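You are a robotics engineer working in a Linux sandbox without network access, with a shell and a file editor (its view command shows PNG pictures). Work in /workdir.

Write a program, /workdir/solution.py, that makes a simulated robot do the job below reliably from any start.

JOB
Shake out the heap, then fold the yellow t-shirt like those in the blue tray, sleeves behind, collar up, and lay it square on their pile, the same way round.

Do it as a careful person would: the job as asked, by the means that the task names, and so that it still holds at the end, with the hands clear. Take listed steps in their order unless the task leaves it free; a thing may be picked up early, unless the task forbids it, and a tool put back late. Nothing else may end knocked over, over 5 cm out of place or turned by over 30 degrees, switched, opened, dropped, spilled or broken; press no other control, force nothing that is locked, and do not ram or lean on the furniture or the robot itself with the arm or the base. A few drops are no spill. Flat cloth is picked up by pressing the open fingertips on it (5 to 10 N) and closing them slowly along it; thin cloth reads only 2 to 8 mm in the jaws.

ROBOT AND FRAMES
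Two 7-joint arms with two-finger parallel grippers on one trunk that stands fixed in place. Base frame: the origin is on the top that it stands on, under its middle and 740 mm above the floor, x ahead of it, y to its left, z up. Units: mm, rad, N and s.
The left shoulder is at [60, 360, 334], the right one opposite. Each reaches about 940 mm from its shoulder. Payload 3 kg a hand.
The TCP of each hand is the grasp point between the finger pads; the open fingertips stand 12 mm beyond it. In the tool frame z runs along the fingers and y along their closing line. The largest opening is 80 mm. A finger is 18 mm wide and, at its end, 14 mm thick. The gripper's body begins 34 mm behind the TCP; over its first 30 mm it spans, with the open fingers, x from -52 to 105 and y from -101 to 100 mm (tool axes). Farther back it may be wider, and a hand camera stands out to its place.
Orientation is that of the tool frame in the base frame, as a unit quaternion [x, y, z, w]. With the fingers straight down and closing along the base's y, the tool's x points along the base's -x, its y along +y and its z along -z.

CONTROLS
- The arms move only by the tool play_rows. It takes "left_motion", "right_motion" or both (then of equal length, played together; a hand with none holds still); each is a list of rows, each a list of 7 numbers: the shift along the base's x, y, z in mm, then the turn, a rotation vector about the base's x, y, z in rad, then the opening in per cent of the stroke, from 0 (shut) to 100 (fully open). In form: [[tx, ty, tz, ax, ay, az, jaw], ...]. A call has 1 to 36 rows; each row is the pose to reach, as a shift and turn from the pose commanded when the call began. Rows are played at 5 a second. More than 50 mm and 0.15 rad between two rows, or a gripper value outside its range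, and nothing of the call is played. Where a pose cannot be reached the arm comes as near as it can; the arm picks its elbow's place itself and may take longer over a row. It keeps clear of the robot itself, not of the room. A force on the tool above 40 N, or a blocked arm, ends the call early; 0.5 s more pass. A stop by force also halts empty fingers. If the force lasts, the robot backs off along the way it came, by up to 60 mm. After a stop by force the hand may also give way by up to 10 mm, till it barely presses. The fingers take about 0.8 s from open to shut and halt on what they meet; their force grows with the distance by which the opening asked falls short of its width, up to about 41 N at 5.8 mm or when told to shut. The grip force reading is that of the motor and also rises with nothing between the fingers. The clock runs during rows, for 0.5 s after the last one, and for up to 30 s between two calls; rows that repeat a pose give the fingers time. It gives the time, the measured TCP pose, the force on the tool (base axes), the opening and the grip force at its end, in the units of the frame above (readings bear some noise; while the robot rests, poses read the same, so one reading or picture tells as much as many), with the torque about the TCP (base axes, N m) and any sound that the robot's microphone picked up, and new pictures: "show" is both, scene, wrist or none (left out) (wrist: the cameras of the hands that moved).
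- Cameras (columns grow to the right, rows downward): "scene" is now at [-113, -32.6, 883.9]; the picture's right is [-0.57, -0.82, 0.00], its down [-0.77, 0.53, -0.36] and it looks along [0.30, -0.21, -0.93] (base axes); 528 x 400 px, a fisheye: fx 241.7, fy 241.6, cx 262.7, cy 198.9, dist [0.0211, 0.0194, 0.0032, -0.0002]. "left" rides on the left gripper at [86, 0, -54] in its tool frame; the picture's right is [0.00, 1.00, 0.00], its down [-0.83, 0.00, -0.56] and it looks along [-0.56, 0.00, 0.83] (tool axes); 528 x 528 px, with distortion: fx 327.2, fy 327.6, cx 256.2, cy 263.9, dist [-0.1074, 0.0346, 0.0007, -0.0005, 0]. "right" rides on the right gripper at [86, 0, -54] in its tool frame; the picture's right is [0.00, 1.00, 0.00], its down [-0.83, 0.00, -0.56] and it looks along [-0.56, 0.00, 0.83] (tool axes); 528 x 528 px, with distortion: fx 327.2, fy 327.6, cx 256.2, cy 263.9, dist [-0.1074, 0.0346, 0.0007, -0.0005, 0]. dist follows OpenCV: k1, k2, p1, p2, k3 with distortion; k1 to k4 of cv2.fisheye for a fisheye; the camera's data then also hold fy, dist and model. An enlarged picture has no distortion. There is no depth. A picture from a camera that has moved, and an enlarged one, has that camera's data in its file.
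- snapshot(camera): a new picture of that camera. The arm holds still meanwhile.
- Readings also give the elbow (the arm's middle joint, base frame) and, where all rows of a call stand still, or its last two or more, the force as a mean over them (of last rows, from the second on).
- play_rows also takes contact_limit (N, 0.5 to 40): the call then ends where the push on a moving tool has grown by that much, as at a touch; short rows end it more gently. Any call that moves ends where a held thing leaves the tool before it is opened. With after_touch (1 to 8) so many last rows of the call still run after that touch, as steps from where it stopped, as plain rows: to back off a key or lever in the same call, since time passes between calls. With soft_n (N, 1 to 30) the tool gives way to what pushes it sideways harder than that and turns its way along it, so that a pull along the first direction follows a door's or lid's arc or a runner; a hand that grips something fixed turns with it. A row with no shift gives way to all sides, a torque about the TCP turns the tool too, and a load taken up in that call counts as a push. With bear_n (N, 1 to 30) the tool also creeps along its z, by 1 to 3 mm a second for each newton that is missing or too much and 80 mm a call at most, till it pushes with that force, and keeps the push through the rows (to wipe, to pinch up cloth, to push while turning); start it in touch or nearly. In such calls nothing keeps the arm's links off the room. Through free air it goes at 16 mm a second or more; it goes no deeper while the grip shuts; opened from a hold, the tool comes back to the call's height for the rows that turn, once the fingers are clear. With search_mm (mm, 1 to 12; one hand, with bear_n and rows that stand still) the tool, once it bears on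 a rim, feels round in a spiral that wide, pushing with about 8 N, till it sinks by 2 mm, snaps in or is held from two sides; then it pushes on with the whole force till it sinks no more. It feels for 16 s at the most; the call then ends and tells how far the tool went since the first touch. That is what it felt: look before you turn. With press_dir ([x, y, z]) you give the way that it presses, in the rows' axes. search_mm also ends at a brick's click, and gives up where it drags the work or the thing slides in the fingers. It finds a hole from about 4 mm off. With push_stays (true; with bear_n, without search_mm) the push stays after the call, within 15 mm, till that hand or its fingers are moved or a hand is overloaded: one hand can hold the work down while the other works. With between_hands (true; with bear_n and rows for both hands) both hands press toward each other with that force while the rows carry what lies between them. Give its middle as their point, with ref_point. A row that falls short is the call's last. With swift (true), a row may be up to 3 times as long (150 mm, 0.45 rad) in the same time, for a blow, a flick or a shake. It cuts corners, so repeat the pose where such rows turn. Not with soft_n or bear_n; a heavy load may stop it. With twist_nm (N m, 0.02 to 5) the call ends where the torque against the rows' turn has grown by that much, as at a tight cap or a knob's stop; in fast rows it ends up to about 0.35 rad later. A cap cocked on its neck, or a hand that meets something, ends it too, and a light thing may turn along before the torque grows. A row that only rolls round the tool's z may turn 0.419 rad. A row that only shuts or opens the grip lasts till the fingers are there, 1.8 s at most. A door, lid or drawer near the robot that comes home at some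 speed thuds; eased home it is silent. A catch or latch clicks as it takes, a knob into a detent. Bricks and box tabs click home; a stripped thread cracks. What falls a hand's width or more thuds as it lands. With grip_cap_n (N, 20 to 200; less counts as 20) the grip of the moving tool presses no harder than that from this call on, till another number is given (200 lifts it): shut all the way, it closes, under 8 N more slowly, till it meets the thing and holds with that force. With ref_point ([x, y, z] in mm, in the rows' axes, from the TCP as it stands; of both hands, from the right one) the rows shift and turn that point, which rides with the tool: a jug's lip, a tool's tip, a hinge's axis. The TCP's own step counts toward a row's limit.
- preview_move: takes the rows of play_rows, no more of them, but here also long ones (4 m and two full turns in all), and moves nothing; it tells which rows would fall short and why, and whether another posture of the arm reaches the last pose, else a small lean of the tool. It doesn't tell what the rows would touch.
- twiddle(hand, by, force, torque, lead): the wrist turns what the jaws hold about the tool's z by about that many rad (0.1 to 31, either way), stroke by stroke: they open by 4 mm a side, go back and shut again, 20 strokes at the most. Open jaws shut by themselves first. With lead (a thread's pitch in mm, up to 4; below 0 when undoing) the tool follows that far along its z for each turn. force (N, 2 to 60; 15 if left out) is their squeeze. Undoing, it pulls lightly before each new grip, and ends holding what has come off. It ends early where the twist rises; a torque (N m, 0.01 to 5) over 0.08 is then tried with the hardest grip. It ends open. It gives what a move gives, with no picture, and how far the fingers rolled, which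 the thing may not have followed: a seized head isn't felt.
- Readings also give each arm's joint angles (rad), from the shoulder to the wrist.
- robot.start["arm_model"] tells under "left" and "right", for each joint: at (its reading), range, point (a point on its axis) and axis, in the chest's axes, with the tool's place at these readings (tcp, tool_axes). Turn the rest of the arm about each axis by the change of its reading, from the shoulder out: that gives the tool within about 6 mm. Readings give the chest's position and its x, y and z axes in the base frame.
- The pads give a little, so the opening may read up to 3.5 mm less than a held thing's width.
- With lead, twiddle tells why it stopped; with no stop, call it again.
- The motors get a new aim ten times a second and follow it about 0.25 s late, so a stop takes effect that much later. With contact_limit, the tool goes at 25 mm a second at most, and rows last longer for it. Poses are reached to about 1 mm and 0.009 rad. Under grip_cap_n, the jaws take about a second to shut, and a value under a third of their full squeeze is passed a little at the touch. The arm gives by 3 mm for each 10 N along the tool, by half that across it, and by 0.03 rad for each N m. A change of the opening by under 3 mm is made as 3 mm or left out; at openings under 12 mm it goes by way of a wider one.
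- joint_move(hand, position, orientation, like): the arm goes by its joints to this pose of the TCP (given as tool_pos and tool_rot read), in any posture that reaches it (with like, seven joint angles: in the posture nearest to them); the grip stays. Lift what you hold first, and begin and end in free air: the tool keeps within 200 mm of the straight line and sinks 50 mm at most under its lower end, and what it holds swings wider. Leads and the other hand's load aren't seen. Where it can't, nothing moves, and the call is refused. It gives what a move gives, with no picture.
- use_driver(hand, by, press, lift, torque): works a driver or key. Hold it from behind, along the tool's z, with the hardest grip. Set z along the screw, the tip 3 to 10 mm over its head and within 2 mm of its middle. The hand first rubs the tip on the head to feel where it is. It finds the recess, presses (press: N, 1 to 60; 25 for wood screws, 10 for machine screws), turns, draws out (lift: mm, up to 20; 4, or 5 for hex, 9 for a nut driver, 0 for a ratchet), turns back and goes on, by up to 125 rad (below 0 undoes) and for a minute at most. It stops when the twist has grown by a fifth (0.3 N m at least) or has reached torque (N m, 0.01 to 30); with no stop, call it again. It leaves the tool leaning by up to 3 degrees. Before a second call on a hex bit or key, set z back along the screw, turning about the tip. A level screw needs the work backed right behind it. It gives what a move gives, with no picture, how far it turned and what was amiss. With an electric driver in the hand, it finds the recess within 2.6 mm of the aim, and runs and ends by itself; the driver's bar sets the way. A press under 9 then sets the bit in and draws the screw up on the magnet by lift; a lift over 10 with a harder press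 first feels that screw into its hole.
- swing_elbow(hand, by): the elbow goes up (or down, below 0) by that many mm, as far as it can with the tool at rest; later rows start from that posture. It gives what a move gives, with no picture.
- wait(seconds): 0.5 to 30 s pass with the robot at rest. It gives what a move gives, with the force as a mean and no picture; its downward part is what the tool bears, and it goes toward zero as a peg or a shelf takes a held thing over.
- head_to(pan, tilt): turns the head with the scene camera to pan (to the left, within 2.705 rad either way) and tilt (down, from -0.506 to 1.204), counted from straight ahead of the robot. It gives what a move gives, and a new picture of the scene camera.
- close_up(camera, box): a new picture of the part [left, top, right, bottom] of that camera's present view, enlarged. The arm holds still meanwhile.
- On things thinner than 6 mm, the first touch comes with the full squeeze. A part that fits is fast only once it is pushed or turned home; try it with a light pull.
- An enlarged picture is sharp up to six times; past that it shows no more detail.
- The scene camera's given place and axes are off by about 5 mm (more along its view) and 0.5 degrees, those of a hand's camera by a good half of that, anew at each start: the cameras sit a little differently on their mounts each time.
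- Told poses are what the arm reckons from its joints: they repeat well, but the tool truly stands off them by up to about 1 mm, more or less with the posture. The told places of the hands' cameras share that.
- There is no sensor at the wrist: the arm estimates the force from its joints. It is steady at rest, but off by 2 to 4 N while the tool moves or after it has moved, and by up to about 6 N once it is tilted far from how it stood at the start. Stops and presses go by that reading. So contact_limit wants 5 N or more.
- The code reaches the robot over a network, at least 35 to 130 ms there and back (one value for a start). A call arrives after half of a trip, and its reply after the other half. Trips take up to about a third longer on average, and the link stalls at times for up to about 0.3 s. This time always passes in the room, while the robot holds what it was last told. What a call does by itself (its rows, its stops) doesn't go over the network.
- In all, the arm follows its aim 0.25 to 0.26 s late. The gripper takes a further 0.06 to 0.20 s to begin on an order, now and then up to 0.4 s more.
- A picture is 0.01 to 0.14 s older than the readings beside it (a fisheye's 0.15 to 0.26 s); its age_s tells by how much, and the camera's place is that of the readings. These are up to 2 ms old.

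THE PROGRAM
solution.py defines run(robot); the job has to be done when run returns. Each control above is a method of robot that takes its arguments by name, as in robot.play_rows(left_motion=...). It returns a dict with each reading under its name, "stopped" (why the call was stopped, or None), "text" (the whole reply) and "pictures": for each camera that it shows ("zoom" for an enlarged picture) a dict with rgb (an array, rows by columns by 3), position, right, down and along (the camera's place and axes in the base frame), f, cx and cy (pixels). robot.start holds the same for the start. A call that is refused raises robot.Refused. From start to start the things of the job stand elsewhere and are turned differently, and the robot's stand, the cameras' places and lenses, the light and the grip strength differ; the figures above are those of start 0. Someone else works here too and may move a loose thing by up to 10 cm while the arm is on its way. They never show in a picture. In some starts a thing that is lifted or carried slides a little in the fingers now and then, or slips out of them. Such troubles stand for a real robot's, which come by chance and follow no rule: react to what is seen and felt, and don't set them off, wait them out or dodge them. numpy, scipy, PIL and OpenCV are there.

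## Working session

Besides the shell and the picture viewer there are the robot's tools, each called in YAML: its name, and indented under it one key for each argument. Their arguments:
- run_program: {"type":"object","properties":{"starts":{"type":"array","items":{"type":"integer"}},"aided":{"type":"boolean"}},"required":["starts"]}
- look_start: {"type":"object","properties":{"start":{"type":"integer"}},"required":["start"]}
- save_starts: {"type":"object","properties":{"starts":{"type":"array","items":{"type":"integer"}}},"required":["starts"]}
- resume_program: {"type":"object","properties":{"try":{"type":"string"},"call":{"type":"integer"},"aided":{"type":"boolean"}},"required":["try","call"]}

Start 0 reads:
clock: 0.0
left_tool_pos: [470.7, 436.9, 321.2]
left_tool_rot: [0.0, 1.0, 0.0, -0.001]
left_ft_force: [0.0, 0.0, 0.0]
left_ft_torque: [0.0, 0.0, 0.0]
left_finger_gap: 79.9
left_gripper_force: 0.1
left_joint angles: [-0.202, -0.379, 0.016, 2.499, 0.007, 1.025, -0.19]
left_elbow: [20.9, 351.0, 658.0]
right_tool_pos: [632.1, -95.5, 337.6]
right_tool_rot: [0.0, 1.0, 0.001, 0.0]
right_ft_force: [0.0, 0.0, 0.0]
right_ft_torque: [0.0, 0.0, 0.0]
right_finger_gap: 79.9
right_gripper_force: 0.0
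right_joint angles: [0.347, 0.246, 0.094, 1.731, -0.024, 1.164, 0.449]
right_elbow: [204.9, -299.1, 620.1]
chest position: [0.1, -0.0, 333.9]
chest axes: [[1.0, 0.0002, 0.0], [-0.0002, 1.0, 0.0], [0.0, 0.0, 1.0]]
head pan, tilt: [-0.607, 1.201]
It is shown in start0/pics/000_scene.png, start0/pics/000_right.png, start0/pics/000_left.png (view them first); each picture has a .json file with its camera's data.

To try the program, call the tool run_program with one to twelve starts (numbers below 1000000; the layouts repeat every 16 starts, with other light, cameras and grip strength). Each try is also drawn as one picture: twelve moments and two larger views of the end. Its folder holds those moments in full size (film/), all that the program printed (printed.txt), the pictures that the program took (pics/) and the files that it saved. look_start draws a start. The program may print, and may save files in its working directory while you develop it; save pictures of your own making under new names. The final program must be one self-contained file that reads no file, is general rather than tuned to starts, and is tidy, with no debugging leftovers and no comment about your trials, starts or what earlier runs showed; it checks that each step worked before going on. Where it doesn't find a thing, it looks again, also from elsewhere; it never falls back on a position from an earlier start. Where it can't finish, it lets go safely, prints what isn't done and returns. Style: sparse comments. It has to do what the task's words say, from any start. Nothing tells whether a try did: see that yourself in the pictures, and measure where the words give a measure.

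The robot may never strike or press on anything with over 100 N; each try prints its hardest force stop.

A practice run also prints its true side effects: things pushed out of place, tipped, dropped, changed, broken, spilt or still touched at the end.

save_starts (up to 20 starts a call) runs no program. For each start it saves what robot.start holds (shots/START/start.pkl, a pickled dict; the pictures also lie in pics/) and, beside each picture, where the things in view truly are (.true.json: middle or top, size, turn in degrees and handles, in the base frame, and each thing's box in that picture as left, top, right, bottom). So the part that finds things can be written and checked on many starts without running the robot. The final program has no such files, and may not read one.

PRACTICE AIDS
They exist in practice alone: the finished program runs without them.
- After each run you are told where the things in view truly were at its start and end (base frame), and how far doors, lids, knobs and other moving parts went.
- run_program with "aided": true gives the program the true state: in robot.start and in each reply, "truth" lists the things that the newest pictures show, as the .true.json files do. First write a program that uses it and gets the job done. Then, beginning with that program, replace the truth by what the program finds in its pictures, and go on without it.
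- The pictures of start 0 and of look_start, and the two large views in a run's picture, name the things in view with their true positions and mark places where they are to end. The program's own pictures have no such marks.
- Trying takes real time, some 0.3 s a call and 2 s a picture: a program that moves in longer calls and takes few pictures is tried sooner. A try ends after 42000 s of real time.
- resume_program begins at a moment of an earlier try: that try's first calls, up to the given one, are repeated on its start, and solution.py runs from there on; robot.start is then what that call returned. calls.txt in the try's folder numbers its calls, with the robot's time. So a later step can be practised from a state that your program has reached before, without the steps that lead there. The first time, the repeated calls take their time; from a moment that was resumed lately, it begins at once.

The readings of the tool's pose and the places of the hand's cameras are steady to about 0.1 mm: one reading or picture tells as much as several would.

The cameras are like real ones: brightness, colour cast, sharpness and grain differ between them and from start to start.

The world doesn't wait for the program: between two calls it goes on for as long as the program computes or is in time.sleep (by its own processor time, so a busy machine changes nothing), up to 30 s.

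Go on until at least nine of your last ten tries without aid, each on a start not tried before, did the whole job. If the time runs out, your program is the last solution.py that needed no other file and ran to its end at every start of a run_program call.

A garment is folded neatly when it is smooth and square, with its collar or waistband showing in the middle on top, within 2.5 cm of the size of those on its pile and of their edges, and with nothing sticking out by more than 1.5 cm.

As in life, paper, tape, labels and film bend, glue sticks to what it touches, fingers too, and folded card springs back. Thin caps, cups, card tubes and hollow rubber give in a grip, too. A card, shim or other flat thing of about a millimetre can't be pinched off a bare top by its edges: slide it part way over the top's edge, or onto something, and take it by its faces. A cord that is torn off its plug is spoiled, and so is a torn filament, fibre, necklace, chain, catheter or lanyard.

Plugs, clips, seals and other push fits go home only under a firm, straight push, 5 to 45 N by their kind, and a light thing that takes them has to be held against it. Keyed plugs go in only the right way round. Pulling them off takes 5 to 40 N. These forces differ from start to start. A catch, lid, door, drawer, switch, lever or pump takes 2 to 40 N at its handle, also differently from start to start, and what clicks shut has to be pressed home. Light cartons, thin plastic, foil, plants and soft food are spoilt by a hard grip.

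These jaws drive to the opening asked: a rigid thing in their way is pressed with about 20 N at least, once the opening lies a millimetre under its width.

```bash
cd /workdir; ls -laR . | head -50; for f in start0/pics/*.json; do echo $f; cat $f; echo; done; nproc; free -g; python3 -V; pip list 2>/dev/null
```

```text
.:
total 16
drwxr-xr-x  4 agent agent 4096 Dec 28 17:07 .
drwxr-xr-x 22 root  root  4096 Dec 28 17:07 ..
drwxr-xr-x  2 agent agent 4096 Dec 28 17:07 pics
drwxr-xr-x  3 agent agent 4096 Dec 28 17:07 start0

./pics:
total 8
drwxr-xr-x 2 agent agent 4096 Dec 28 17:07 .
drwxr-xr-x 4 agent agent 4096 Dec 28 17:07 ..

./start0:
total 12
drwxr-xr-x 3 agent agent 4096 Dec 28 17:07 .
drwxr-xr-x 4 agent agent 4096 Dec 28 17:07 ..
drwxr-xr-x 2 agent agent 4096 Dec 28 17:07 pics

./start0/pics:
total 1064
drwxr-xr-x 2 agent agent   4096 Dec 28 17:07 .
drwxr-xr-x 3 agent agent   4096 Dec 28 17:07 ..
-rw-r--r-- 1 agent agent    269 Jan  1  1970 000_left.json
-rw-r--r-- 1 agent agent 392408 Jan  1  1970 000_left.png
-rw-r--r-- 1 agent agent    270 Jan  1  1970 000_right.json
-rw-r--r-- 1 agent agent 345786 Jan  1  1970 000_right.png
-rw-r--r-- 1 agent agent    271 Jan  1  1970 000_scene.json
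-rw-r--r-- 1 agent agent 326494 Jan  1  1970 000_scene.png
start0/pics/000_left.json
{"position": [385.1, 436.1, 375.1], "right": [-0.0009, 1.0, 0.0009], "down": [0.827, 0.0003, 0.5622], "along": [0.5622, 0.0013, -0.827], "f": 327.2, "cx": 256.2, "cy": 263.9, "fy": 327.6, "dist": [-0.1074, 0.0346, 0.0007, -0.0005, 0], "model": "radial", "age_s": 0.045}
start0/pics/000_right.json
{"position": [545.9, -95.4, 391.8], "right": [-0.0005, 1.0, 0.0024], "down": [0.826, -0.0009, 0.5636], "along": [0.5636, 0.0022, -0.826], "f": 327.2, "cx": 256.2, "cy": 263.9, "fy": 327.6, "dist": [-0.1074, 0.0346, 0.0007, -0.0005, 0], "model": "radial", "age_s": 0.041}
start0/pics/000_scene.json
{"position": [-113.0, -32.6, 883.9], "right": [-0.5699, -0.8217, 0.0], "down": [-0.7659, 0.5311, -0.3624], "along": [0.2978, -0.2065, -0.932], "f": 241.7, "cx": 262.7, "cy": 198.9, "fy": 241.6, "dist": [0.0211, 0.0194, 0.0032, -0.0002], "model": "fisheye", "age_s": 0.17}
2
               total        used        free      shared  buff/cache   available
Mem:               3           0           3           0           0           3
Swap:              0           0           0
Python 3.13.15
```

View /workdir/start0/pics/000_scene.png

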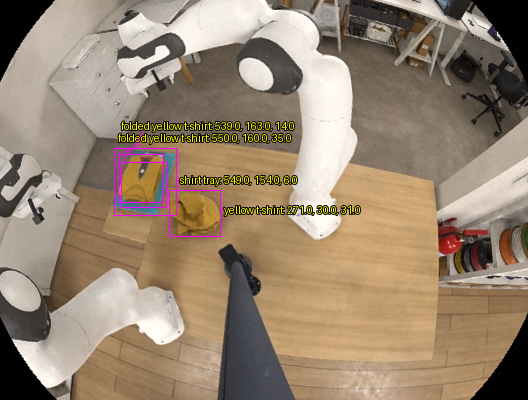

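View /workdir/start0/pics/000_right.png

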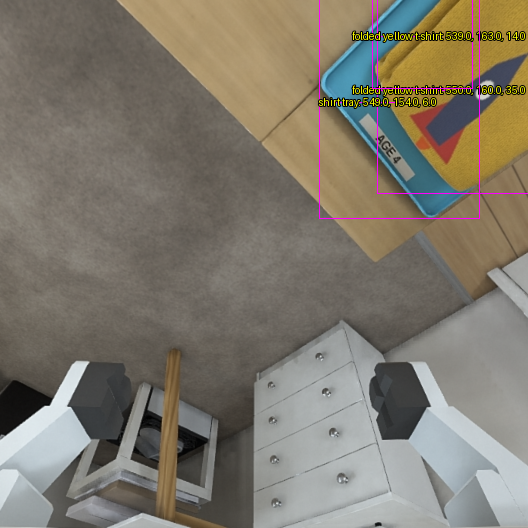

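View /workdir/start0/pics/000_left.png

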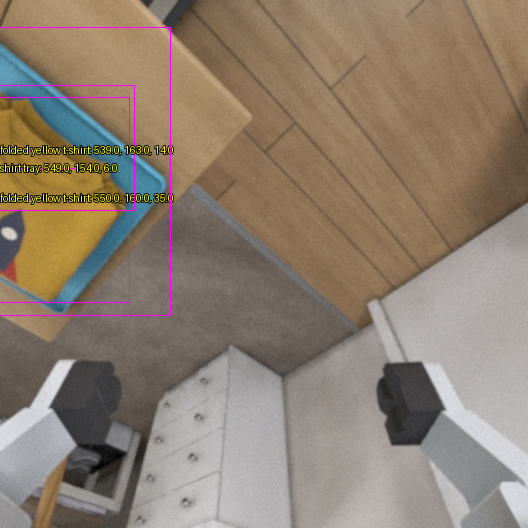

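save_starts:
  starts: [0,1,2,3,4,5,6,7,8,9,10,11,12,13,14,15]

```text
shots/0: start.pkl, pics/000_scene.true.json, pics/000_right.true.json, pics/000_left.true.json
shots/1: start.pkl, pics/000_scene.true.json, pics/000_right.true.json, pics/000_left.true.json
shots/2: start.pkl, pics/000_scene.true.json, pics/000_right.true.json, pics/000_left.true.json
shots/3: start.pkl, pics/000_scene.true.json, pics/000_right.true.json, pics/000_left.true.json
shots/4: start.pkl, pics/000_scene.true.json, pics/000_right.true.json, pics/000_left.true.json
shots/5: start.pkl, pics/000_scene.true.json, pics/000_right.true.json, pics/000_left.true.json
shots/6: start.pkl, pics/000_scene.true.json, pics/000_right.true.json, pics/000_left.true.json
shots/7: start.pkl, pics/000_scene.true.json, pics/000_right.true.json, pics/000_left.true.json
shots/8: start.pkl, pics/000_scene.true.json, pics/000_right.true.json, pics/000_left.true.json
shots/9: start.pkl, pics/000_scene.true.json, pics/000_right.true.json, pics/000_left.true.json
shots/10: start.pkl, pics/000_scene.true.json, pics/000_right.true.json, pics/000_left.true.json
shots/11: start.pkl, pics/000_scene.true.json, pics/000_right.true.json, pics/000_left.true.json
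shots/12: start.pkl, pics/000_scene.true.json, pics/000_right.true.json, pics/000_left.true.json
shots/13: start.pkl, pics/000_scene.true.json, pics/000_right.true.json, pics/000_left.true.json
shots/14: start.pkl, pics/000_scene.true.json, pics/000_right.true.json, pics/000_left.true.json
shots/15: start.pkl, pics/000_scene.true.json, pics/000_right.true.json, pics/000_left.true.json
```

look_start:
  start: 1

```text
clock: 0.0
left_tool_pos: [550.3, -102.6, 325.6]
left_tool_rot: [0.0, 1.0, 0.0, 0.0]
left_ft_force: [0.0, 0.0, 0.0]
left_ft_torque: [0.0, 0.0, 0.0]
left_finger_gap: 79.9
left_gripper_force: 0.1
left_joint angles: [0.817, 0.396, -0.073, 1.543, 0.03, 1.203, 0.738]
left_elbow: [200.0, 220.0, 594.0]
right_tool_pos: [368.7, -390.7, 325.3]
right_tool_rot: [0.0, 1.0, 0.0, 0.0]
right_ft_force: [0.0, 0.0, 0.0]
right_ft_torque: [0.0, 0.0, 0.0]
right_finger_gap: 79.9
right_gripper_force: 0.1
right_joint angles: [-0.133, -0.771, 0.031, 2.773, 0.023, 1.138, -0.119]
right_elbow: [-99.2, -335.9, 617.9]
chest position: [-0.0, -0.2, 334.0]
chest axes: [[1.0, 0.0, 0.0], [0.0, 1.0, 0.0], [0.0, 0.0, 1.0]]
head pan, tilt: [-0.185, 1.201]
pictures: runs/002_start1/pics/000_scene.png, runs/002_start1/pics/000_right.png, runs/002_start1/pics/000_left.png
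```

```bash
cd /workdir; ls -R shots/0; for s in 0 1 2; do cat shots/$s/pics/000_scene.true.json; echo; done; python3 -c "
import pickle,pprint,numpy as np
d=pickle.load(open('shots/0/start.pkl','rb'))
for k,v in d.items():
    if k=='pictures':
        for c,p in v.items(): print(c,{a:(b.shape if a=='rgb' else b) for a,b in p.items()})
    else: print(k,':',v)
import cv2,scipy,PIL;print(cv2.__version__,scipy.__version__,np.__version__,PIL.__version__)
"; python3 -c "help('modules')" 2>/dev/null | tail -80; which gcc g++ cc clang
```

```text
shots/0:
pics
start.pkl

shots/0/pics:
000_left.json
000_left.png
000_left.true.json
000_right.json
000_right.png
000_right.true.json
000_scene.json
000_scene.png
000_scene.true.json
{"time_s": 0.0, "things": [{"name": "yellow t-shirt", "centre": [271.0, 30.0, 31.0], "corners": [[358.0, -24.0, 13.0], [373.0, 90.0, 3.0], [232.0, 127.0, 17.0], [183.0, -40.0, 49.0]], "top_z": 96.0, "own_corners": [[269.0, 74.0, 2.0], [302.0, 24.0, 1.0], [354.0, -11.0, 1.0], [212.0, 40.0, 1.0]], "lies_open": 0.2, "neck": [297.0, -21.0, 22.0], "box": [169, 190, 220, 236]}, {"name": "folded yellow t-shirt", "centre": [550.0, 160.0, 35.0], "size": [189.0, 229.0, 21.0], "yaw": 47.0, "tilt": 0, "foot_top_z": [25.0, 46.0], "box": [118, 154, 163, 202]}, {"name": "folded yellow t-shirt", "centre": [539.0, 163.0, 14.0], "size": [189.0, 229.0, 21.0], "yaw": 45.0, "tilt": 0, "foot_top_z": [2.0, 26.0], "box": [121, 162, 166, 207]}, {"name": "shirt tray", "centre": [549.0, 154.0, 6.0], "size": [230.0, 290.0, 12.0], "yaw": 46.0, "tilt": 0, "foot_top_z": [0.0, 12.0], "box": [114, 148, 176, 215]}]}
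{"time_s": 0.0, "things": [{"name": "yellow t-shirt", "centre": [397.0, -196.0, 31.0], "corners": [[383.0, -298.0, 13.0], [493.0, -264.0, 3.0], [468.0, -121.0, 17.0], [297.0, -145.0, 48.0]], "top_z": 96.0, "own_corners": [[435.0, -176.0, 2.0], [404.0, -226.0, 1.0], [393.0, -288.0, 1.0], [381.0, -138.0, 1.0]], "lies_open": 0.2, "neck": [361.0, -241.0, 22.0], "box": [263, 131, 308, 178]}, {"name": "folded yellow t-shirt", "centre": [479.0, -511.0, 35.0], "size": [189.0, 229.0, 21.0], "yaw": -43.0, "tilt": 0, "foot_top_z": [25.0, 46.0], "box": [320, 110, 373, 154]}, {"name": "folded yellow t-shirt", "centre": [483.0, -500.0, 14.0], "size": [189.0, 229.0, 21.0], "yaw": -45.0, "tilt": 0, "foot_top_z": [2.0, 26.0], "box": [318, 115, 359, 156]}, {"name": "shirt tray", "centre": [474.0, -510.0, 6.0], "size": [230.0, 290.0, 12.0], "yaw": -44.0, "tilt": 0, "foot_top_z": [0.0, 12.0], "box": [306, 105, 381, 168]}]}
{"time_s": 0.0, "things": [{"name": "yellow t-shirt", "centre": [454.0, 375.0, 31.0], "corners": [[549.0, 336.0, 13.0], [544.0, 451.0, 3.0], [399.0, 463.0, 17.0], [380.0, 290.0, 48.0]], "top_z": 96.0, "own_corners": [[444.0, 417.0, 2.0], [485.0, 374.0, 1.0], [542.0, 348.0, 1.0], [394.0, 374.0, 1.0]], "lies_open": 0.2, "neck": [488.0, 328.0, 22.0], "box": [249, 219, 291, 260]}, {"name": "folded yellow t-shirt", "centre": [747.0, 453.0, 35.0], "size": [189.0, 229.0, 21.0], "yaw": 47.0, "tilt": 0, "foot_top_z": [25.0, 46.0], "box": [268, 180, 314, 209]}, {"name": "folded yellow t-shirt", "centre": [737.0, 457.0, 14.0], "size": [189.0, 229.0, 21.0], "yaw": 44.0, "tilt": 0, "foot_top_z": [2.0, 26.0], "box": [268, 193, 313, 211]}]}
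stopped : None
text : clock: 0.0
left_tool_pos: [470.7, 436.9, 321.2]
left_tool_rot: [0.0, 1.0, 0.0, -0.001]
left_ft_force: [0.0, 0.0, 0.0]
left_ft_torque: [0.0, 0.0, 0.0]
left_finger_gap: 79.9
left_gripper_force: 0.1
left_joint angles: [-0.202, -0.379, 0.016, 2.499, 0.007, 1.025, -0.19]
left_elbow: [20.9, 351.0, 658.0]
right_tool_pos: [632.1, -95.5, 337.6]
right_tool_rot: [0.0, 1.0, 0.001, 0.0]
right_ft_force: [0.0, 0.0, 0.0]
right_ft_torque: [0.0, 0.0, 0.0]
right_finger_gap: 79.9
right_gripper_force: 0.0
right_joint angles: [0.347, 0.246, 0.094, 1.731, -0.024, 1.164, 0.449]
right_elbow: [204.9, -299.1, 620.1]
chest position: [0.1, -0.0, 333.9]
chest axes: [[1.0, 0.0002, 0.0], [-0.0002, 1.0, 0.0], [0.0, 0.0, 1.0]]
head pan, tilt: [-0.607, 1.201]
clock : 0.0
left_tool_pos : [470.7, 436.9, 321.2]
left_tool_rot : [0.0, 1.0, 0.0, -0.001]
left_ft_force : [0.0, 0.0, 0.0]
left_ft_torque : [0.0, 0.0, 0.0]
left_finger_gap : 79.9
left_gripper_force : 0.1
left_joint angles : [-0.202, -0.379, 0.016, 2.499, 0.007, 1.025, -0.19]
left_elbow : [20.9, 351.0, 658.0]
right_tool_pos : [632.1, -95.5, 337.6]
right_tool_rot : [0.0, 1.0, 0.001, 0.0]
right_ft_force : [0.0, 0.0, 0.0]
right_ft_torque : [0.0, 0.0, 0.0]
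right_finger_gap : 79.9
right_gripper_force : 0.0
right_joint angles : [0.347, 0.246, 0.094, 1.731, -0.024, 1.164, 0.449]
right_elbow : [204.9, -299.1, 620.1]
chest position : [0.1, -0.0, 333.9]
chest axes : [[1.0, 0.0002, 0.0], [-0.0002, 1.0, 0.0], [0.0, 0.0, 1.0]]
head pan, tilt : [-0.607, 1.201]
scene {'position': array([-113. ,  -32.6,  883.9]), 'right': array([-0.5699, -0.8217,  0.    ]), 'down': array([-0.7659,  0.5311, -0.3624]), 'along': array([ 0.2978, -0.2065, -0.932 ]), 'f': 241.7, 'cx': 262.7, 'cy': 198.9, 'fy': 241.6, 'dist': array([ 0.0211,  0.0194,  0.0032, -0.0002]), 'model': 'fisheye', 'age_s': 0.17, 'rgb': (400, 528, 3)}
right {'position': array([545.9, -95.4, 391.8]), 'right': array([-5.0e-04,  1.0e+00,  2.4e-03]), 'down': array([ 0.826 , -0.0009,  0.5636]), 'along': array([ 0.5636,  0.0022, -0.826 ]), 'f': 327.2, 'cx': 256.2, 'cy': 263.9, 'fy': 327.6, 'dist': array([-0.1074,  0.0346,  0.0007, -0.0005,  0.    ]), 'model': 'radial', 'age_s': 0.041, 'rgb': (528, 528, 3)}
left {'position': array([385.1, 436.1, 375.1]), 'right': array([-9.e-04,  1.e+00,  9.e-04]), 'down': array([8.270e-01, 3.000e-04, 5.622e-01]), 'along': array([ 0.5622,  0.0013, -0.827 ]), 'f': 327.2, 'cx': 256.2, 'cy': 263.9, 'fy': 327.6, 'dist': array([-0.1074,  0.0346,  0.0007, -0.0005,  0.    ]), 'model': 'radial', 'age_s': 0.045, 'rgb': (528, 528, 3)}
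arm_model : {'left': {'at': [-0.20159, -0.37961, 0.01641, 2.49861, 0.00698, 1.02381, -0.19007], 'range': [[-2.86234, 2.86234], [-1.72788, 1.72788], [-2.86234, 2.86234], [0.10472, 3.03687], [-2.86234, 2.86234], [-0.57596, 3.12414], [-3.64774, 2.07694]], 'point': [[60.0, 360.0, 0.0], [60.0, 360.0, 0.0], [-54.7, 336.6, 293.5], [20.6, 350.6, 324.1], [384.8, 420.1, 194.3], [384.8, 420.1, 194.3], [471.0, 436.7, 87.2]], 'axis': [[0.0, 0.0, -1.0], [-0.2003, 0.9797, 0.0], [0.363, 0.0742, -0.9288], [-0.1854, 0.9827, 0.0061], [-0.838, -0.1613, 0.5213], [-0.1889, 0.982, 0.0002], [0.0013, 0.0001, 1.0]], 'slides': [False, False, False, False, False, False, False], 'tcp': [470.9, 436.7, -12.8], 'tool_axes': [[-1.0, 0.0001, 0.0013], [0.0001, 1.0, -0.0001], [-0.0013, -0.0001, -1.0]]}, 'right': {'at': [0.3475, 0.24644, 0.09442, 1.73224, -0.02409, 1.16326, 0.44907], 'range': [[-2.86234, 2.86234], [-1.72788, 1.72788], [-2.86234, 2.86234], [0.10472, 3.03687], [-2.86234, 2.86234], [-0.57596, 3.12414], [-3.64774, 2.07694]], 'point': [[60.0, -360.0, 0.0], [60.0, -360.0, 0.0], [132.5, -333.7, 306.5], [204.7, -299.3, 286.5], [552.7, -133.9, 210.3], [552.7, -133.9, 210.3], [632.0, -95.6, 103.4]], 'axis': [[0.0, 0.0, 1.0], [-0.3406, 0.9402, 0.0], [0.2293, 0.0831, 0.9698], [-0.425, 0.9049, 0.023], [0.8274, 0.3987, -0.3955], [-0.4338, 0.901, 0.0009], [0.0003, 0.0012, -1.0]], 'slides': [False, False, False, False, False, False, False], 'tcp': [632.1, -95.5, 3.4], 'tool_axes': [[-1.0, 0.0005, -0.0003], [0.0005, 1.0, 0.0012], [0.0003, 0.0012, -1.0]]}}
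4.12.0 1.16.1 2.3.5 12.3.0
__future__          _string             fileinput           resource
__hello__           _strptime           fnmatch             rlcompleter
__phello__          _struct             fractions           robot_link
_abc                _suggestions        fsspec              runpy
_aix_support        _symtable           ftplib              sched
_android_support    _sysconfig          functools           scipy
_apple_support      _sysconfigdata__linux_x86_64-linux-gnu gc                  secrets
_ast                _testbuffer         genericpath         select
_asyncio            _testcapi           getopt              selectors
_bisect             _testclinic         getpass             shelve
_blake2             _testclinic_limited gettext             shlex
_bz2                _testexternalinspection glfw                shutil
_codecs             _testimportmultiple glob                signal
_codecs_cn          _testinternalcapi   graphlib            site
_codecs_hk          _testlimitedcapi    grp                 smtplib
_codecs_iso2022     _testmultiphase     gzip                socket
_codecs_jp          _testsinglephase    hashlib             socketserver
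_codecs_kr          _thread             heapq               sqlite3
_codecs_tw          _threading_local    hmac                sre_compile
_collections        _tokenize           html                sre_constants
_collections_abc    _tracemalloc        http                sre_parse
_colorize           _typing             idlelib             ssl
_compat_pickle      _uuid               imaplib             stat
_compression        _warnings           importlib           statistics
_contextvars        _weakref            importlib_resources string
_csv                _weakrefset         inspect             stringprep
_ctypes             _xxtestfuzz         io                  struct
_ctypes_test        _zoneinfo           ipaddress           subprocess
_curses             abc                 itertools           symtable
_curses_panel       absl                json                sys
_datetime           antigravity         keyword             sysconfig
_dbm                argparse            linecache           syslog
_decimal            array               locale              tabnanny
_elementtree        ast                 logging             tarfile
_functools          asyncio             lzma                tempfile
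_gdbm               atexit              mailbox             termios
_hashlib            base64              marshal             test
_heapq              bdb                 math                textwrap
_imp                binascii            mimetypes           this
_interpchannels     bisect              mmap                threading
_interpqueues       builtins            modulefinder        time
_interpreters       bz2                 mujoco              timeit
_io                 cProfile            multiprocessing     tkinter
_ios_support        calendar            netrc               token
_json               cmath               ntpath              tokenize
_locale             cmd                 nturl2path          tomllib
_lsprof             code                numbers             trace
_lzma               codecs              numpy               traceback
_markupbase         codeop              opcode              tracemalloc
_md5                collections         operator            tty
_multibytecodec     colorsys            optparse            turtle
_multiprocessing    compileall          os                  turtledemo
_opcode             concurrent          pathlib             types
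_opcode_metadata    configparser        pdb                 typing
_operator           contextlib          pickle              typing_extensions
_osx_support        contextvars         pickletools         unicodedata
_pickle             copy                pkgutil             unittest
_posixshmem         copyreg             platform            urllib
_posixsubprocess    csv                 plistlib            uuid
_py_abc             ctypes              poplib              venv
_pydatetime         curses              posix               warnings
_pydecimal          cv2                 posixpath           wave
_pyio               dataclasses         pprint              weakref
_pylong             datetime            profile             webbrowser
_pyrepl             dbm                 pstats              wsgiref
_queue              decimal             pty                 xml
_random             difflib             pwd                 xmlrpc
_sha1               dis                 py_compile          xxlimited
_sha2               doctest             pyclbr              xxlimited_35
_sha3               email               pydoc               xxsubtype
_signal             encodings           pydoc_data          zipapp
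_sitebuiltins       ensurepip           pyexpat             zipfile
_socket             enum                queue               zipimport
_sqlite3            errno               quopri              zipp
_sre                etils               random              zlib
_ssl                faulthandler        re                  zoneinfo

Enter any module name to get more help.  Or, type "modules spam" to search
for modules whose name or summary contain the string "spam".
which: no gcc in (/usr/local/sbin:/usr/local/bin:/usr/sbin:/usr/bin:/sbin:/bin)
which: no g++ in (/usr/local/sbin:/usr/local/bin:/usr/sbin:/usr/bin:/sbin:/bin)
which: no cc in (/usr/local/sbin:/usr/local/bin:/usr/sbin:/usr/bin:/sbin:/bin)
which: no clang in (/usr/local/sbin:/usr/local/bin:/usr/sbin:/usr/bin:/sbin:/bin)
```

```bash
cd /workdir; mkdir -p view; python3 -c "
import pickle,numpy as np,cv2
ims=[]
for s in range(16):
    d=pickle.load(open(f'shots/{s}/start.pkl','rb'))
    im=d['pictures']['scene']['rgb'][:,:,::-1].copy()
    cv2.putText(im,str(s),(10,30),0,1,(0,255,0),2)
    ims.append(im)
for k in range(2):
    a=ims[k*8:k*8+8]+[ims[0]*0]
    cv2.imwrite(f'view/scenes{k}.png',np.vstack([np.hstack(a[i*3:i*3+3]) for i in range(3)]))
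"
```

```text
(no output)
```

View /workdir/view/scenes0.png

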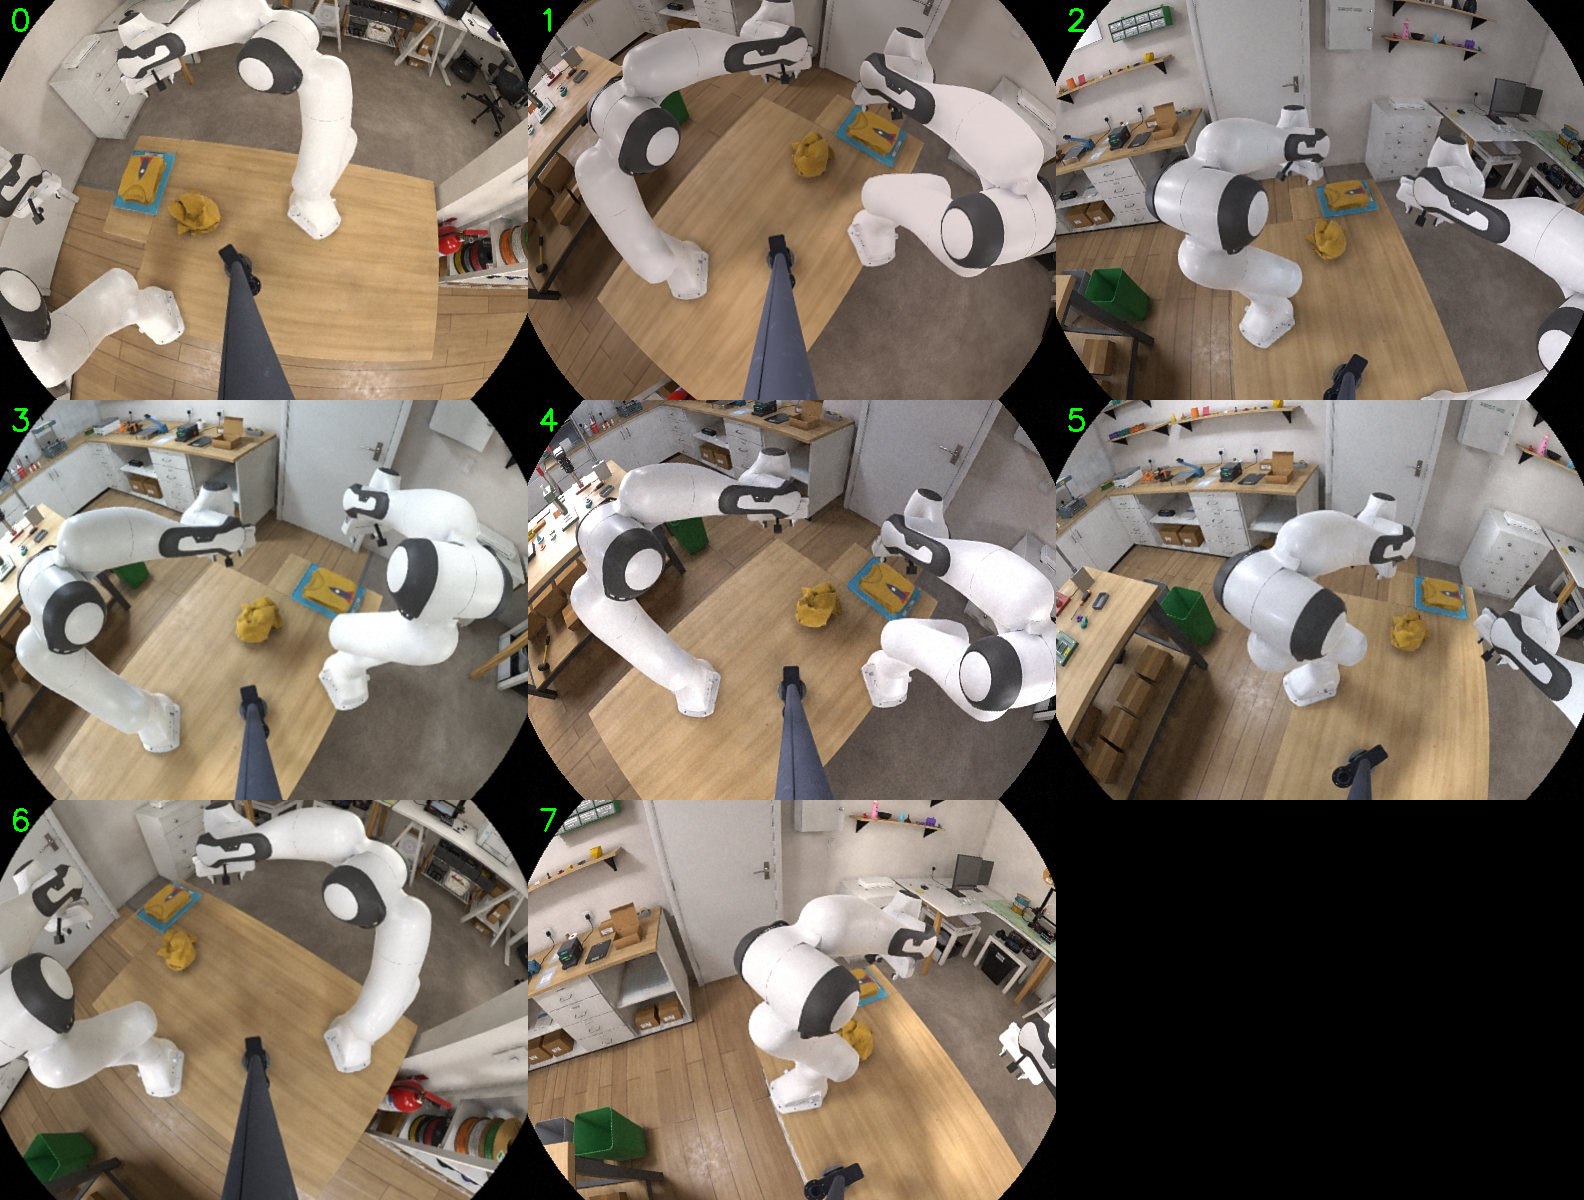

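View /workdir/view/scenes1.png

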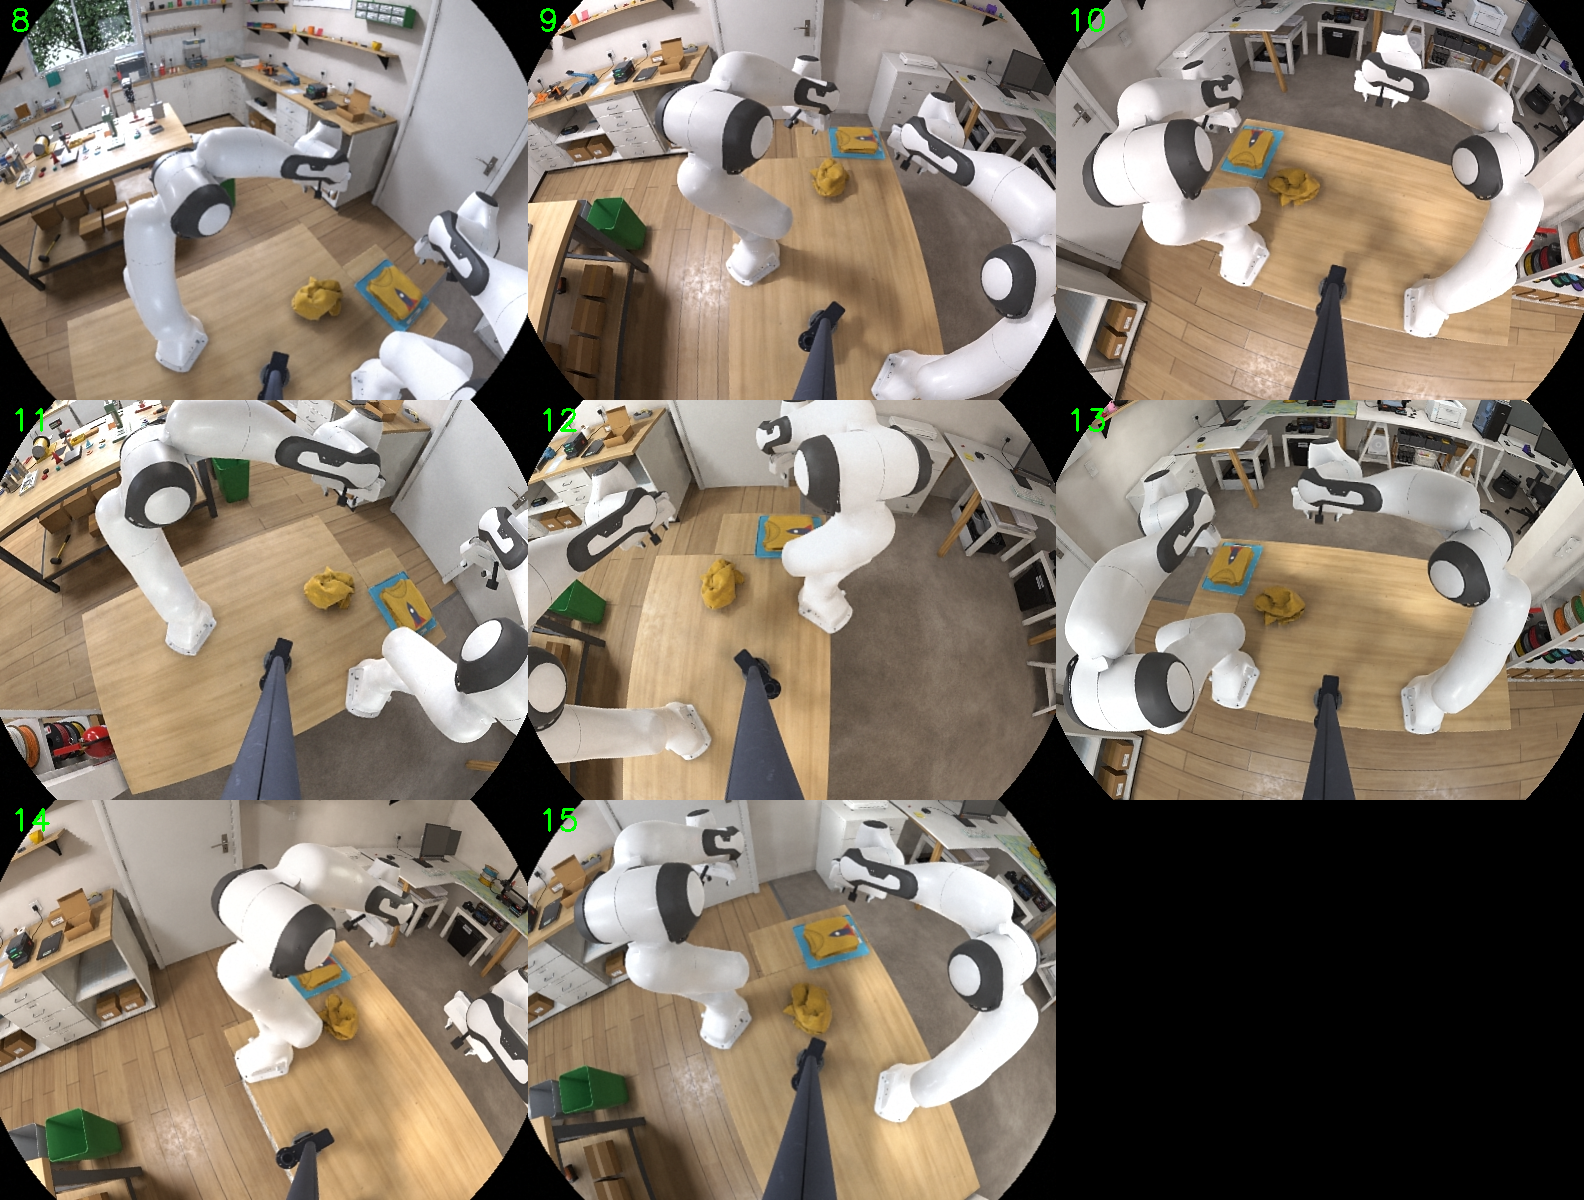

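```bash
cd /workdir; python3 -c "
import json,pickle,numpy as np
for s in range(16):
    T={}
    for c in ['scene','left','right']:
        for i,t in enumerate(json.load(open(f'shots/{s}/pics/000_{c}.true.json'))['things']):
            T[(t['name'],t['centre'][2])]=t
    d=pickle.load(open(f'shots/{s}/start.pkl','rb'))
    print(s,d['left_tool_pos'],d['right_tool_pos'],d['pictures']['scene']['position'],d['chest position'])
    for k,t in T.items():
        print('    ',{a:b for a,b in t.items() if a not in('box','corners','tilt')})
"
```

```text
0 [470.7, 436.9, 321.2] [632.1, -95.5, 337.6] [-113.   -32.6  883.9] [0.1, -0.0, 333.9]
     {'name': 'yellow t-shirt', 'centre': [271.0, 30.0, 31.0], 'top_z': 96.0, 'own_corners': [[269.0, 74.0, 2.0], [302.0, 24.0, 1.0], [354.0, -11.0, 1.0], [212.0, 40.0, 1.0]], 'lies_open': 0.2, 'neck': [297.0, -21.0, 22.0]}
     {'name': 'folded yellow t-shirt', 'centre': [550.0, 160.0, 35.0], 'size': [189.0, 229.0, 21.0], 'yaw': 47.0, 'foot_top_z': [25.0, 46.0]}
     {'name': 'folded yellow t-shirt', 'centre': [539.0, 163.0, 14.0], 'size': [189.0, 229.0, 21.0], 'yaw': 45.0, 'foot_top_z': [2.0, 26.0]}
     {'name': 'shirt tray', 'centre': [549.0, 154.0, 6.0], 'size': [230.0, 290.0, 12.0], 'yaw': 46.0, 'foot_top_z': [0.0, 12.0]}
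1 [550.3, -102.6, 325.6] [368.7, -390.7, 325.3] [-103.8  -10.5  883.9] [-0.0, -0.2, 334.0]
     {'name': 'yellow t-shirt', 'centre': [397.0, -196.0, 31.0], 'top_z': 96.0, 'own_corners': [[435.0, -176.0, 2.0], [404.0, -226.0, 1.0], [393.0, -288.0, 1.0], [381.0, -138.0, 1.0]], 'lies_open': 0.2, 'neck': [361.0, -241.0, 22.0]}
     {'name': 'folded yellow t-shirt', 'centre': [479.0, -511.0, 35.0], 'size': [189.0, 229.0, 21.0], 'yaw': -43.0, 'foot_top_z': [25.0, 46.0]}
     {'name': 'folded yellow t-shirt', 'centre': [483.0, -500.0, 14.0], 'size': [189.0, 229.0, 21.0], 'yaw': -45.0, 'foot_top_z': [2.0, 26.0]}
     {'name': 'shirt tray', 'centre': [474.0, -510.0, 6.0], 'size': [230.0, 290.0, 12.0], 'yaw': -44.0, 'foot_top_z': [0.0, 12.0]}
2 [441.4, 506.6, 331.6] [483.1, 43.1, 365.4] [-90.5  47.1 913.7] [-0.1, 0.1, 333.9]
     {'name': 'yellow t-shirt', 'centre': [454.0, 375.0, 31.0], 'top_z': 96.0, 'own_corners': [[444.0, 417.0, 2.0], [485.0, 374.0, 1.0], [542.0, 348.0, 1.0], [394.0, 374.0, 1.0]], 'lies_open': 0.2, 'neck': [488.0, 328.0, 22.0]}
     {'name': 'folded yellow t-shirt', 'centre': [747.0, 453.0, 35.0], 'size': [189.0, 229.0, 21.0], 'yaw': 47.0, 'foot_top_z': [25.0, 46.0]}
     {'name': 'folded yellow t-shirt', 'centre': [737.0, 457.0, 14.0], 'size': [189.0, 229.0, 21.0], 'yaw': 44.0, 'foot_top_z': [2.0, 26.0]}
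3 [484.9, -24.7, 277.8] [432.5, -523.6, 312.2] [-91.4 -15.9 895.5] [-0.1, -0.1, 333.9]
     {'name': 'yellow t-shirt', 'centre': [345.0, -93.0, 31.0], 'top_z': 96.0, 'own_corners': [[388.0, -84.0, 2.0], [344.0, -124.0, 1.0], [316.0, -181.0, 1.0], [346.0, -33.0, 1.0]], 'lies_open': 0.2, 'neck': [298.0, -127.0, 22.0]}
     {'name': 'folded yellow t-shirt', 'centre': [410.0, -444.0, 35.0], 'size': [189.0, 229.0, 21.0], 'yaw': -44.0, 'foot_top_z': [25.0, 46.0]}
     {'name': 'folded yellow t-shirt', 'centre': [414.0, -434.0, 14.0], 'size': [189.0, 229.0, 21.0], 'yaw': -46.0, 'foot_top_z': [2.0, 26.0]}
     {'name': 'shirt tray', 'centre': [405.0, -443.0, 6.0], 'size': [230.0, 290.0, 12.0], 'yaw': -45.0, 'foot_top_z': [0.0, 12.0]}
4 [524.8, 20.7, 292.4] [367.7, -374.2, 277.2] [-93.4  -3.5 891.7] [0.1, -0.0, 333.9]
     {'name': 'yellow t-shirt', 'centre': [334.0, -119.0, 31.0], 'top_z': 96.0, 'own_corners': [[376.0, -107.0, 2.0], [334.0, -150.0, 1.0], [310.0, -208.0, 1.0], [332.0, -58.0, 1.0]], 'lies_open': 0.2, 'neck': [289.0, -155.0, 22.0]}
     {'name': 'folded yellow t-shirt', 'centre': [406.0, -439.0, 35.0], 'size': [189.0, 229.0, 21.0], 'yaw': -46.0, 'foot_top_z': [25.0, 46.0]}
     {'name': 'folded yellow t-shirt', 'centre': [412.0, -430.0, 14.0], 'size': [189.0, 229.0, 21.0], 'yaw': -48.0, 'foot_top_z': [2.0, 26.0]}
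     {'name': 'shirt tray', 'centre': [401.0, -437.0, 6.0], 'size': [230.0, 290.0, 12.0], 'yaw': -47.0, 'foot_top_z': [0.0, 12.0]}
5 [349.0, 509.4, 324.0] [484.0, 30.0, 309.3] [-119.7   67.5  905.4] [0.0, -0.1, 334.0]
     {'name': 'yellow t-shirt', 'centre': [490.0, 325.0, 31.0], 'top_z': 97.0, 'own_corners': [[498.0, 368.0, 2.0], [518.0, 311.0, 1.0], [559.0, 264.0, 1.0], [435.0, 349.0, 1.0]], 'lies_open': 0.2, 'neck': [503.0, 268.0, 22.0]}
6 [437.0, 542.6, 368.9] [598.1, 22.0, 307.6] [-103.3   -7.5  883.8] [-0.0, -0.1, 333.9]
     {'name': 'yellow t-shirt', 'centre': [515.0, 283.0, 31.0], 'top_z': 96.0, 'own_corners': [[529.0, 324.0, 2.0], [541.0, 266.0, 1.0], [577.0, 214.0, 1.0], [464.0, 314.0, 1.0]], 'lies_open': 0.2, 'neck': [521.0, 225.0, 22.0]}
7 [406.8, 520.5, 370.8] [628.6, 11.4, 325.9] [-130.6   74.5  907.6] [0.2, 0.0, 334.0]
     {'name': 'yellow t-shirt', 'centre': [322.0, 470.0, 31.0], 'top_z': 96.0, 'own_corners': [[293.0, 503.0, 2.0], [350.0, 484.0, 1.0], [413.0, 488.0, 1.0], [269.0, 442.0, 1.0]], 'lies_open': 0.2, 'neck': [375.0, 446.0, 22.0]}
     {'name': 'folded yellow t-shirt', 'centre': [489.0, 753.0, 35.0], 'size': [189.0, 229.0, 21.0], 'yaw': 91.0, 'foot_top_z': [25.0, 46.0]}
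     {'name': 'folded yellow t-shirt', 'centre': [479.0, 749.0, 14.0], 'size': [189.0, 229.0, 21.0], 'yaw': 88.0, 'foot_top_z': [2.0, 26.0]}
     {'name': 'shirt tray', 'centre': [492.0, 748.0, 6.0], 'size': [230.0, 290.0, 12.0], 'yaw': 90.0, 'foot_top_z': [0.0, 12.0]}
8 [611.7, -3.4, 319.1] [366.8, -423.6, 337.0] [-78.5  22.5 914.9] [0.0, -0.1, 334.1]
     {'name': 'yellow t-shirt', 'centre': [330.0, -91.0, 31.0], 'top_z': 96.0, 'own_corners': [[373.0, -86.0, 2.0], [326.0, -122.0, 1.0], [294.0, -176.0, 1.0], [336.0, -31.0, 1.0]], 'lies_open': 0.2, 'neck': [280.0, -121.0, 22.0]}
     {'name': 'folded yellow t-shirt', 'centre': [420.0, -425.0, 35.0], 'size': [189.0, 229.0, 21.0], 'yaw': -41.0, 'foot_top_z': [25.0, 46.0]}
     {'name': 'folded yellow t-shirt', 'centre': [424.0, -411.0, 14.0], 'size': [189.0, 229.0, 21.0], 'yaw': -44.0, 'foot_top_z': [2.0, 26.0]}
     {'name': 'shirt tray', 'centre': [414.0, -424.0, 6.0], 'size': [230.0, 290.0, 12.0], 'yaw': -42.0, 'foot_top_z': [0.0, 12.0]}
9 [459.0, 490.8, 305.6] [551.7, 94.1, 323.1] [-106.7   48.7  897.5] [-0.1, 0.0, 334.1]
     {'name': 'yellow t-shirt', 'centre': [519.0, 374.0, 31.0], 'top_z': 96.0, 'own_corners': [[520.0, 418.0, 2.0], [548.0, 365.0, 1.0], [597.0, 325.0, 1.0], [460.0, 390.0, 1.0]], 'lies_open': 0.2, 'neck': [540.0, 320.0, 22.0]}
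10 [387.3, 548.9, 286.5] [647.7, 3.6, 320.7] [-96.9  18.1 890.8] [-0.2, 0.2, 334.0]
     {'name': 'yellow t-shirt', 'centre': [364.0, 270.0, 31.0], 'top_z': 96.0, 'own_corners': [[325.0, 289.0, 2.0], [385.0, 294.0, 1.0], [441.0, 322.0, 1.0], [327.0, 223.0, 1.0]], 'lies_open': 0.2, 'neck': [422.0, 267.0, 22.0]}
     {'name': 'folded yellow t-shirt', 'centre': [509.0, 543.0, 35.0], 'size': [189.0, 229.0, 21.0], 'yaw': 93.0, 'foot_top_z': [25.0, 46.0]}
     {'name': 'folded yellow t-shirt', 'centre': [497.0, 537.0, 14.0], 'size': [189.0, 229.0, 21.0], 'yaw': 91.0, 'foot_top_z': [2.0, 26.0]}
     {'name': 'shirt tray', 'centre': [512.0, 538.0, 6.0], 'size': [230.0, 290.0, 12.0], 'yaw': 92.0, 'foot_top_z': [0.0, 12.0]}
11 [484.6, -25.7, 368.6] [413.8, -518.9, 371.8] [-106.4   20.   883.9] [-0.2, 0.0, 334.0]
     {'name': 'yellow t-shirt', 'centre': [345.0, -105.0, 31.0], 'top_z': 96.0, 'own_corners': [[389.0, -104.0, 2.0], [338.0, -135.0, 1.0], [301.0, -186.0, 1.0], [357.0, -46.0, 1.0]], 'lies_open': 0.2, 'neck': [293.0, -129.0, 22.0]}
     {'name': 'folded yellow t-shirt', 'centre': [392.0, -452.0, 35.0], 'size': [189.0, 229.0, 21.0], 'yaw': -44.0, 'foot_top_z': [25.0, 46.0]}
     {'name': 'folded yellow t-shirt', 'centre': [396.0, -442.0, 14.0], 'size': [189.0, 229.0, 21.0], 'yaw': -46.0, 'foot_top_z': [2.0, 26.0]}
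     {'name': 'shirt tray', 'centre': [387.0, -450.0, 6.0], 'size': [230.0, 290.0, 12.0], 'yaw': -45.0, 'foot_top_z': [0.0, 12.0]}
12 [484.8, -23.9, 331.8] [411.1, -559.0, 299.1] [-118.5  -39.4  883.9] [0.2, -0.0, 333.9]
     {'name': 'yellow t-shirt', 'centre': [362.0, -110.0, 31.0], 'top_z': 96.0, 'own_corners': [[405.0, -104.0, 2.0], [358.0, -141.0, 1.0], [327.0, -196.0, 1.0], [367.0, -50.0, 1.0]], 'lies_open': 0.2, 'neck': [312.0, -141.0, 22.0]}
     {'name': 'folded yellow t-shirt', 'centre': [354.0, -483.0, 35.0], 'size': [189.0, 229.0, 21.0], 'yaw': -43.0, 'foot_top_z': [25.0, 46.0]}
     {'name': 'folded yellow t-shirt', 'centre': [358.0, -473.0, 14.0], 'size': [189.0, 229.0, 21.0], 'yaw': -46.0, 'foot_top_z': [2.0, 26.0]}
     {'name': 'shirt tray', 'centre': [349.0, -482.0, 6.0], 'size': [230.0, 290.0, 12.0], 'yaw': -45.0, 'foot_top_z': [0.0, 12.0]}
13 [325.5, 467.2, 370.6] [551.6, 95.6, 334.8] [-92.3   9.4 893.4] [-0.0, -0.1, 334.0]
     {'name': 'yellow t-shirt', 'centre': [348.0, 249.0, 31.0], 'top_z': 96.0, 'own_corners': [[314.0, 275.0, 2.0], [373.0, 268.0, 1.0], [433.0, 285.0, 1.0], [302.0, 210.0, 1.0]], 'lies_open': 0.2, 'neck': [405.0, 236.0, 22.0]}
     {'name': 'folded yellow t-shirt', 'centre': [525.0, 535.0, 35.0], 'size': [189.0, 229.0, 21.0], 'yaw': 89.0, 'foot_top_z': [25.0, 46.0]}
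     {'name': 'folded yellow t-shirt', 'centre': [515.0, 533.0, 14.0], 'size': [189.0, 229.0, 21.0], 'yaw': 87.0, 'foot_top_z': [2.0, 26.0]}
     {'name': 'shirt tray', 'centre': [528.0, 531.0, 6.0], 'size': [230.0, 290.0, 12.0], 'yaw': 88.0, 'foot_top_z': [0.0, 12.0]}
14 [459.6, 489.8, 358.8] [484.6, 25.0, 355.1] [-129.4   66.4  898.5] [0.1, 0.0, 334.2]
     {'name': 'yellow t-shirt', 'centre': [377.0, 376.0, 31.0], 'top_z': 97.0, 'own_corners': [[348.0, 409.0, 2.0], [405.0, 390.0, 1.0], [468.0, 394.0, 1.0], [324.0, 348.0, 1.0]], 'lies_open': 0.2, 'neck': [429.0, 352.0, 22.0]}
     {'name': 'folded yellow t-shirt', 'centre': [421.0, 648.0, 35.0], 'size': [189.0, 229.0, 21.0], 'yaw': 93.0, 'foot_top_z': [25.0, 46.0]}
     {'name': 'folded yellow t-shirt', 'centre': [410.0, 643.0, 14.0], 'size': [189.0, 229.0, 21.0], 'yaw': 90.0, 'foot_top_z': [2.0, 26.0]}
     {'name': 'shirt tray', 'centre': [424.0, 644.0, 6.0], 'size': [230.0, 290.0, 12.0], 'yaw': 91.0, 'foot_top_z': [0.0, 12.0]}
15 [421.2, 548.0, 300.7] [555.7, 67.6, 291.8] [-107.7   23.3  883.9] [0.0, 0.0, 334.0]
     {'name': 'yellow t-shirt', 'centre': [189.0, 78.0, 31.0], 'top_z': 96.0, 'own_corners': [[179.0, 120.0, 2.0], [220.0, 78.0, 1.0], [278.0, 53.0, 1.0], [129.0, 77.0, 1.0]], 'lies_open': 0.2, 'neck': [224.0, 32.0, 22.0]}
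     {'name': 'folded yellow t-shirt', 'centre': [531.0, 117.0, 35.0], 'size': [189.0, 229.0, 21.0], 'yaw': 42.0, 'foot_top_z': [25.0, 46.0]}
     {'name': 'folded yellow t-shirt', 'centre': [524.0, 124.0, 14.0], 'size': [189.0, 229.0, 21.0], 'yaw': 39.0, 'foot_top_z': [2.0, 26.0]}
     {'name': 'shirt tray', 'centre': [529.0, 111.0, 6.0], 'size': [230.0, 290.0, 12.0], 'yaw': 41.0, 'foot_top_z': [0.0, 12.0]}
```

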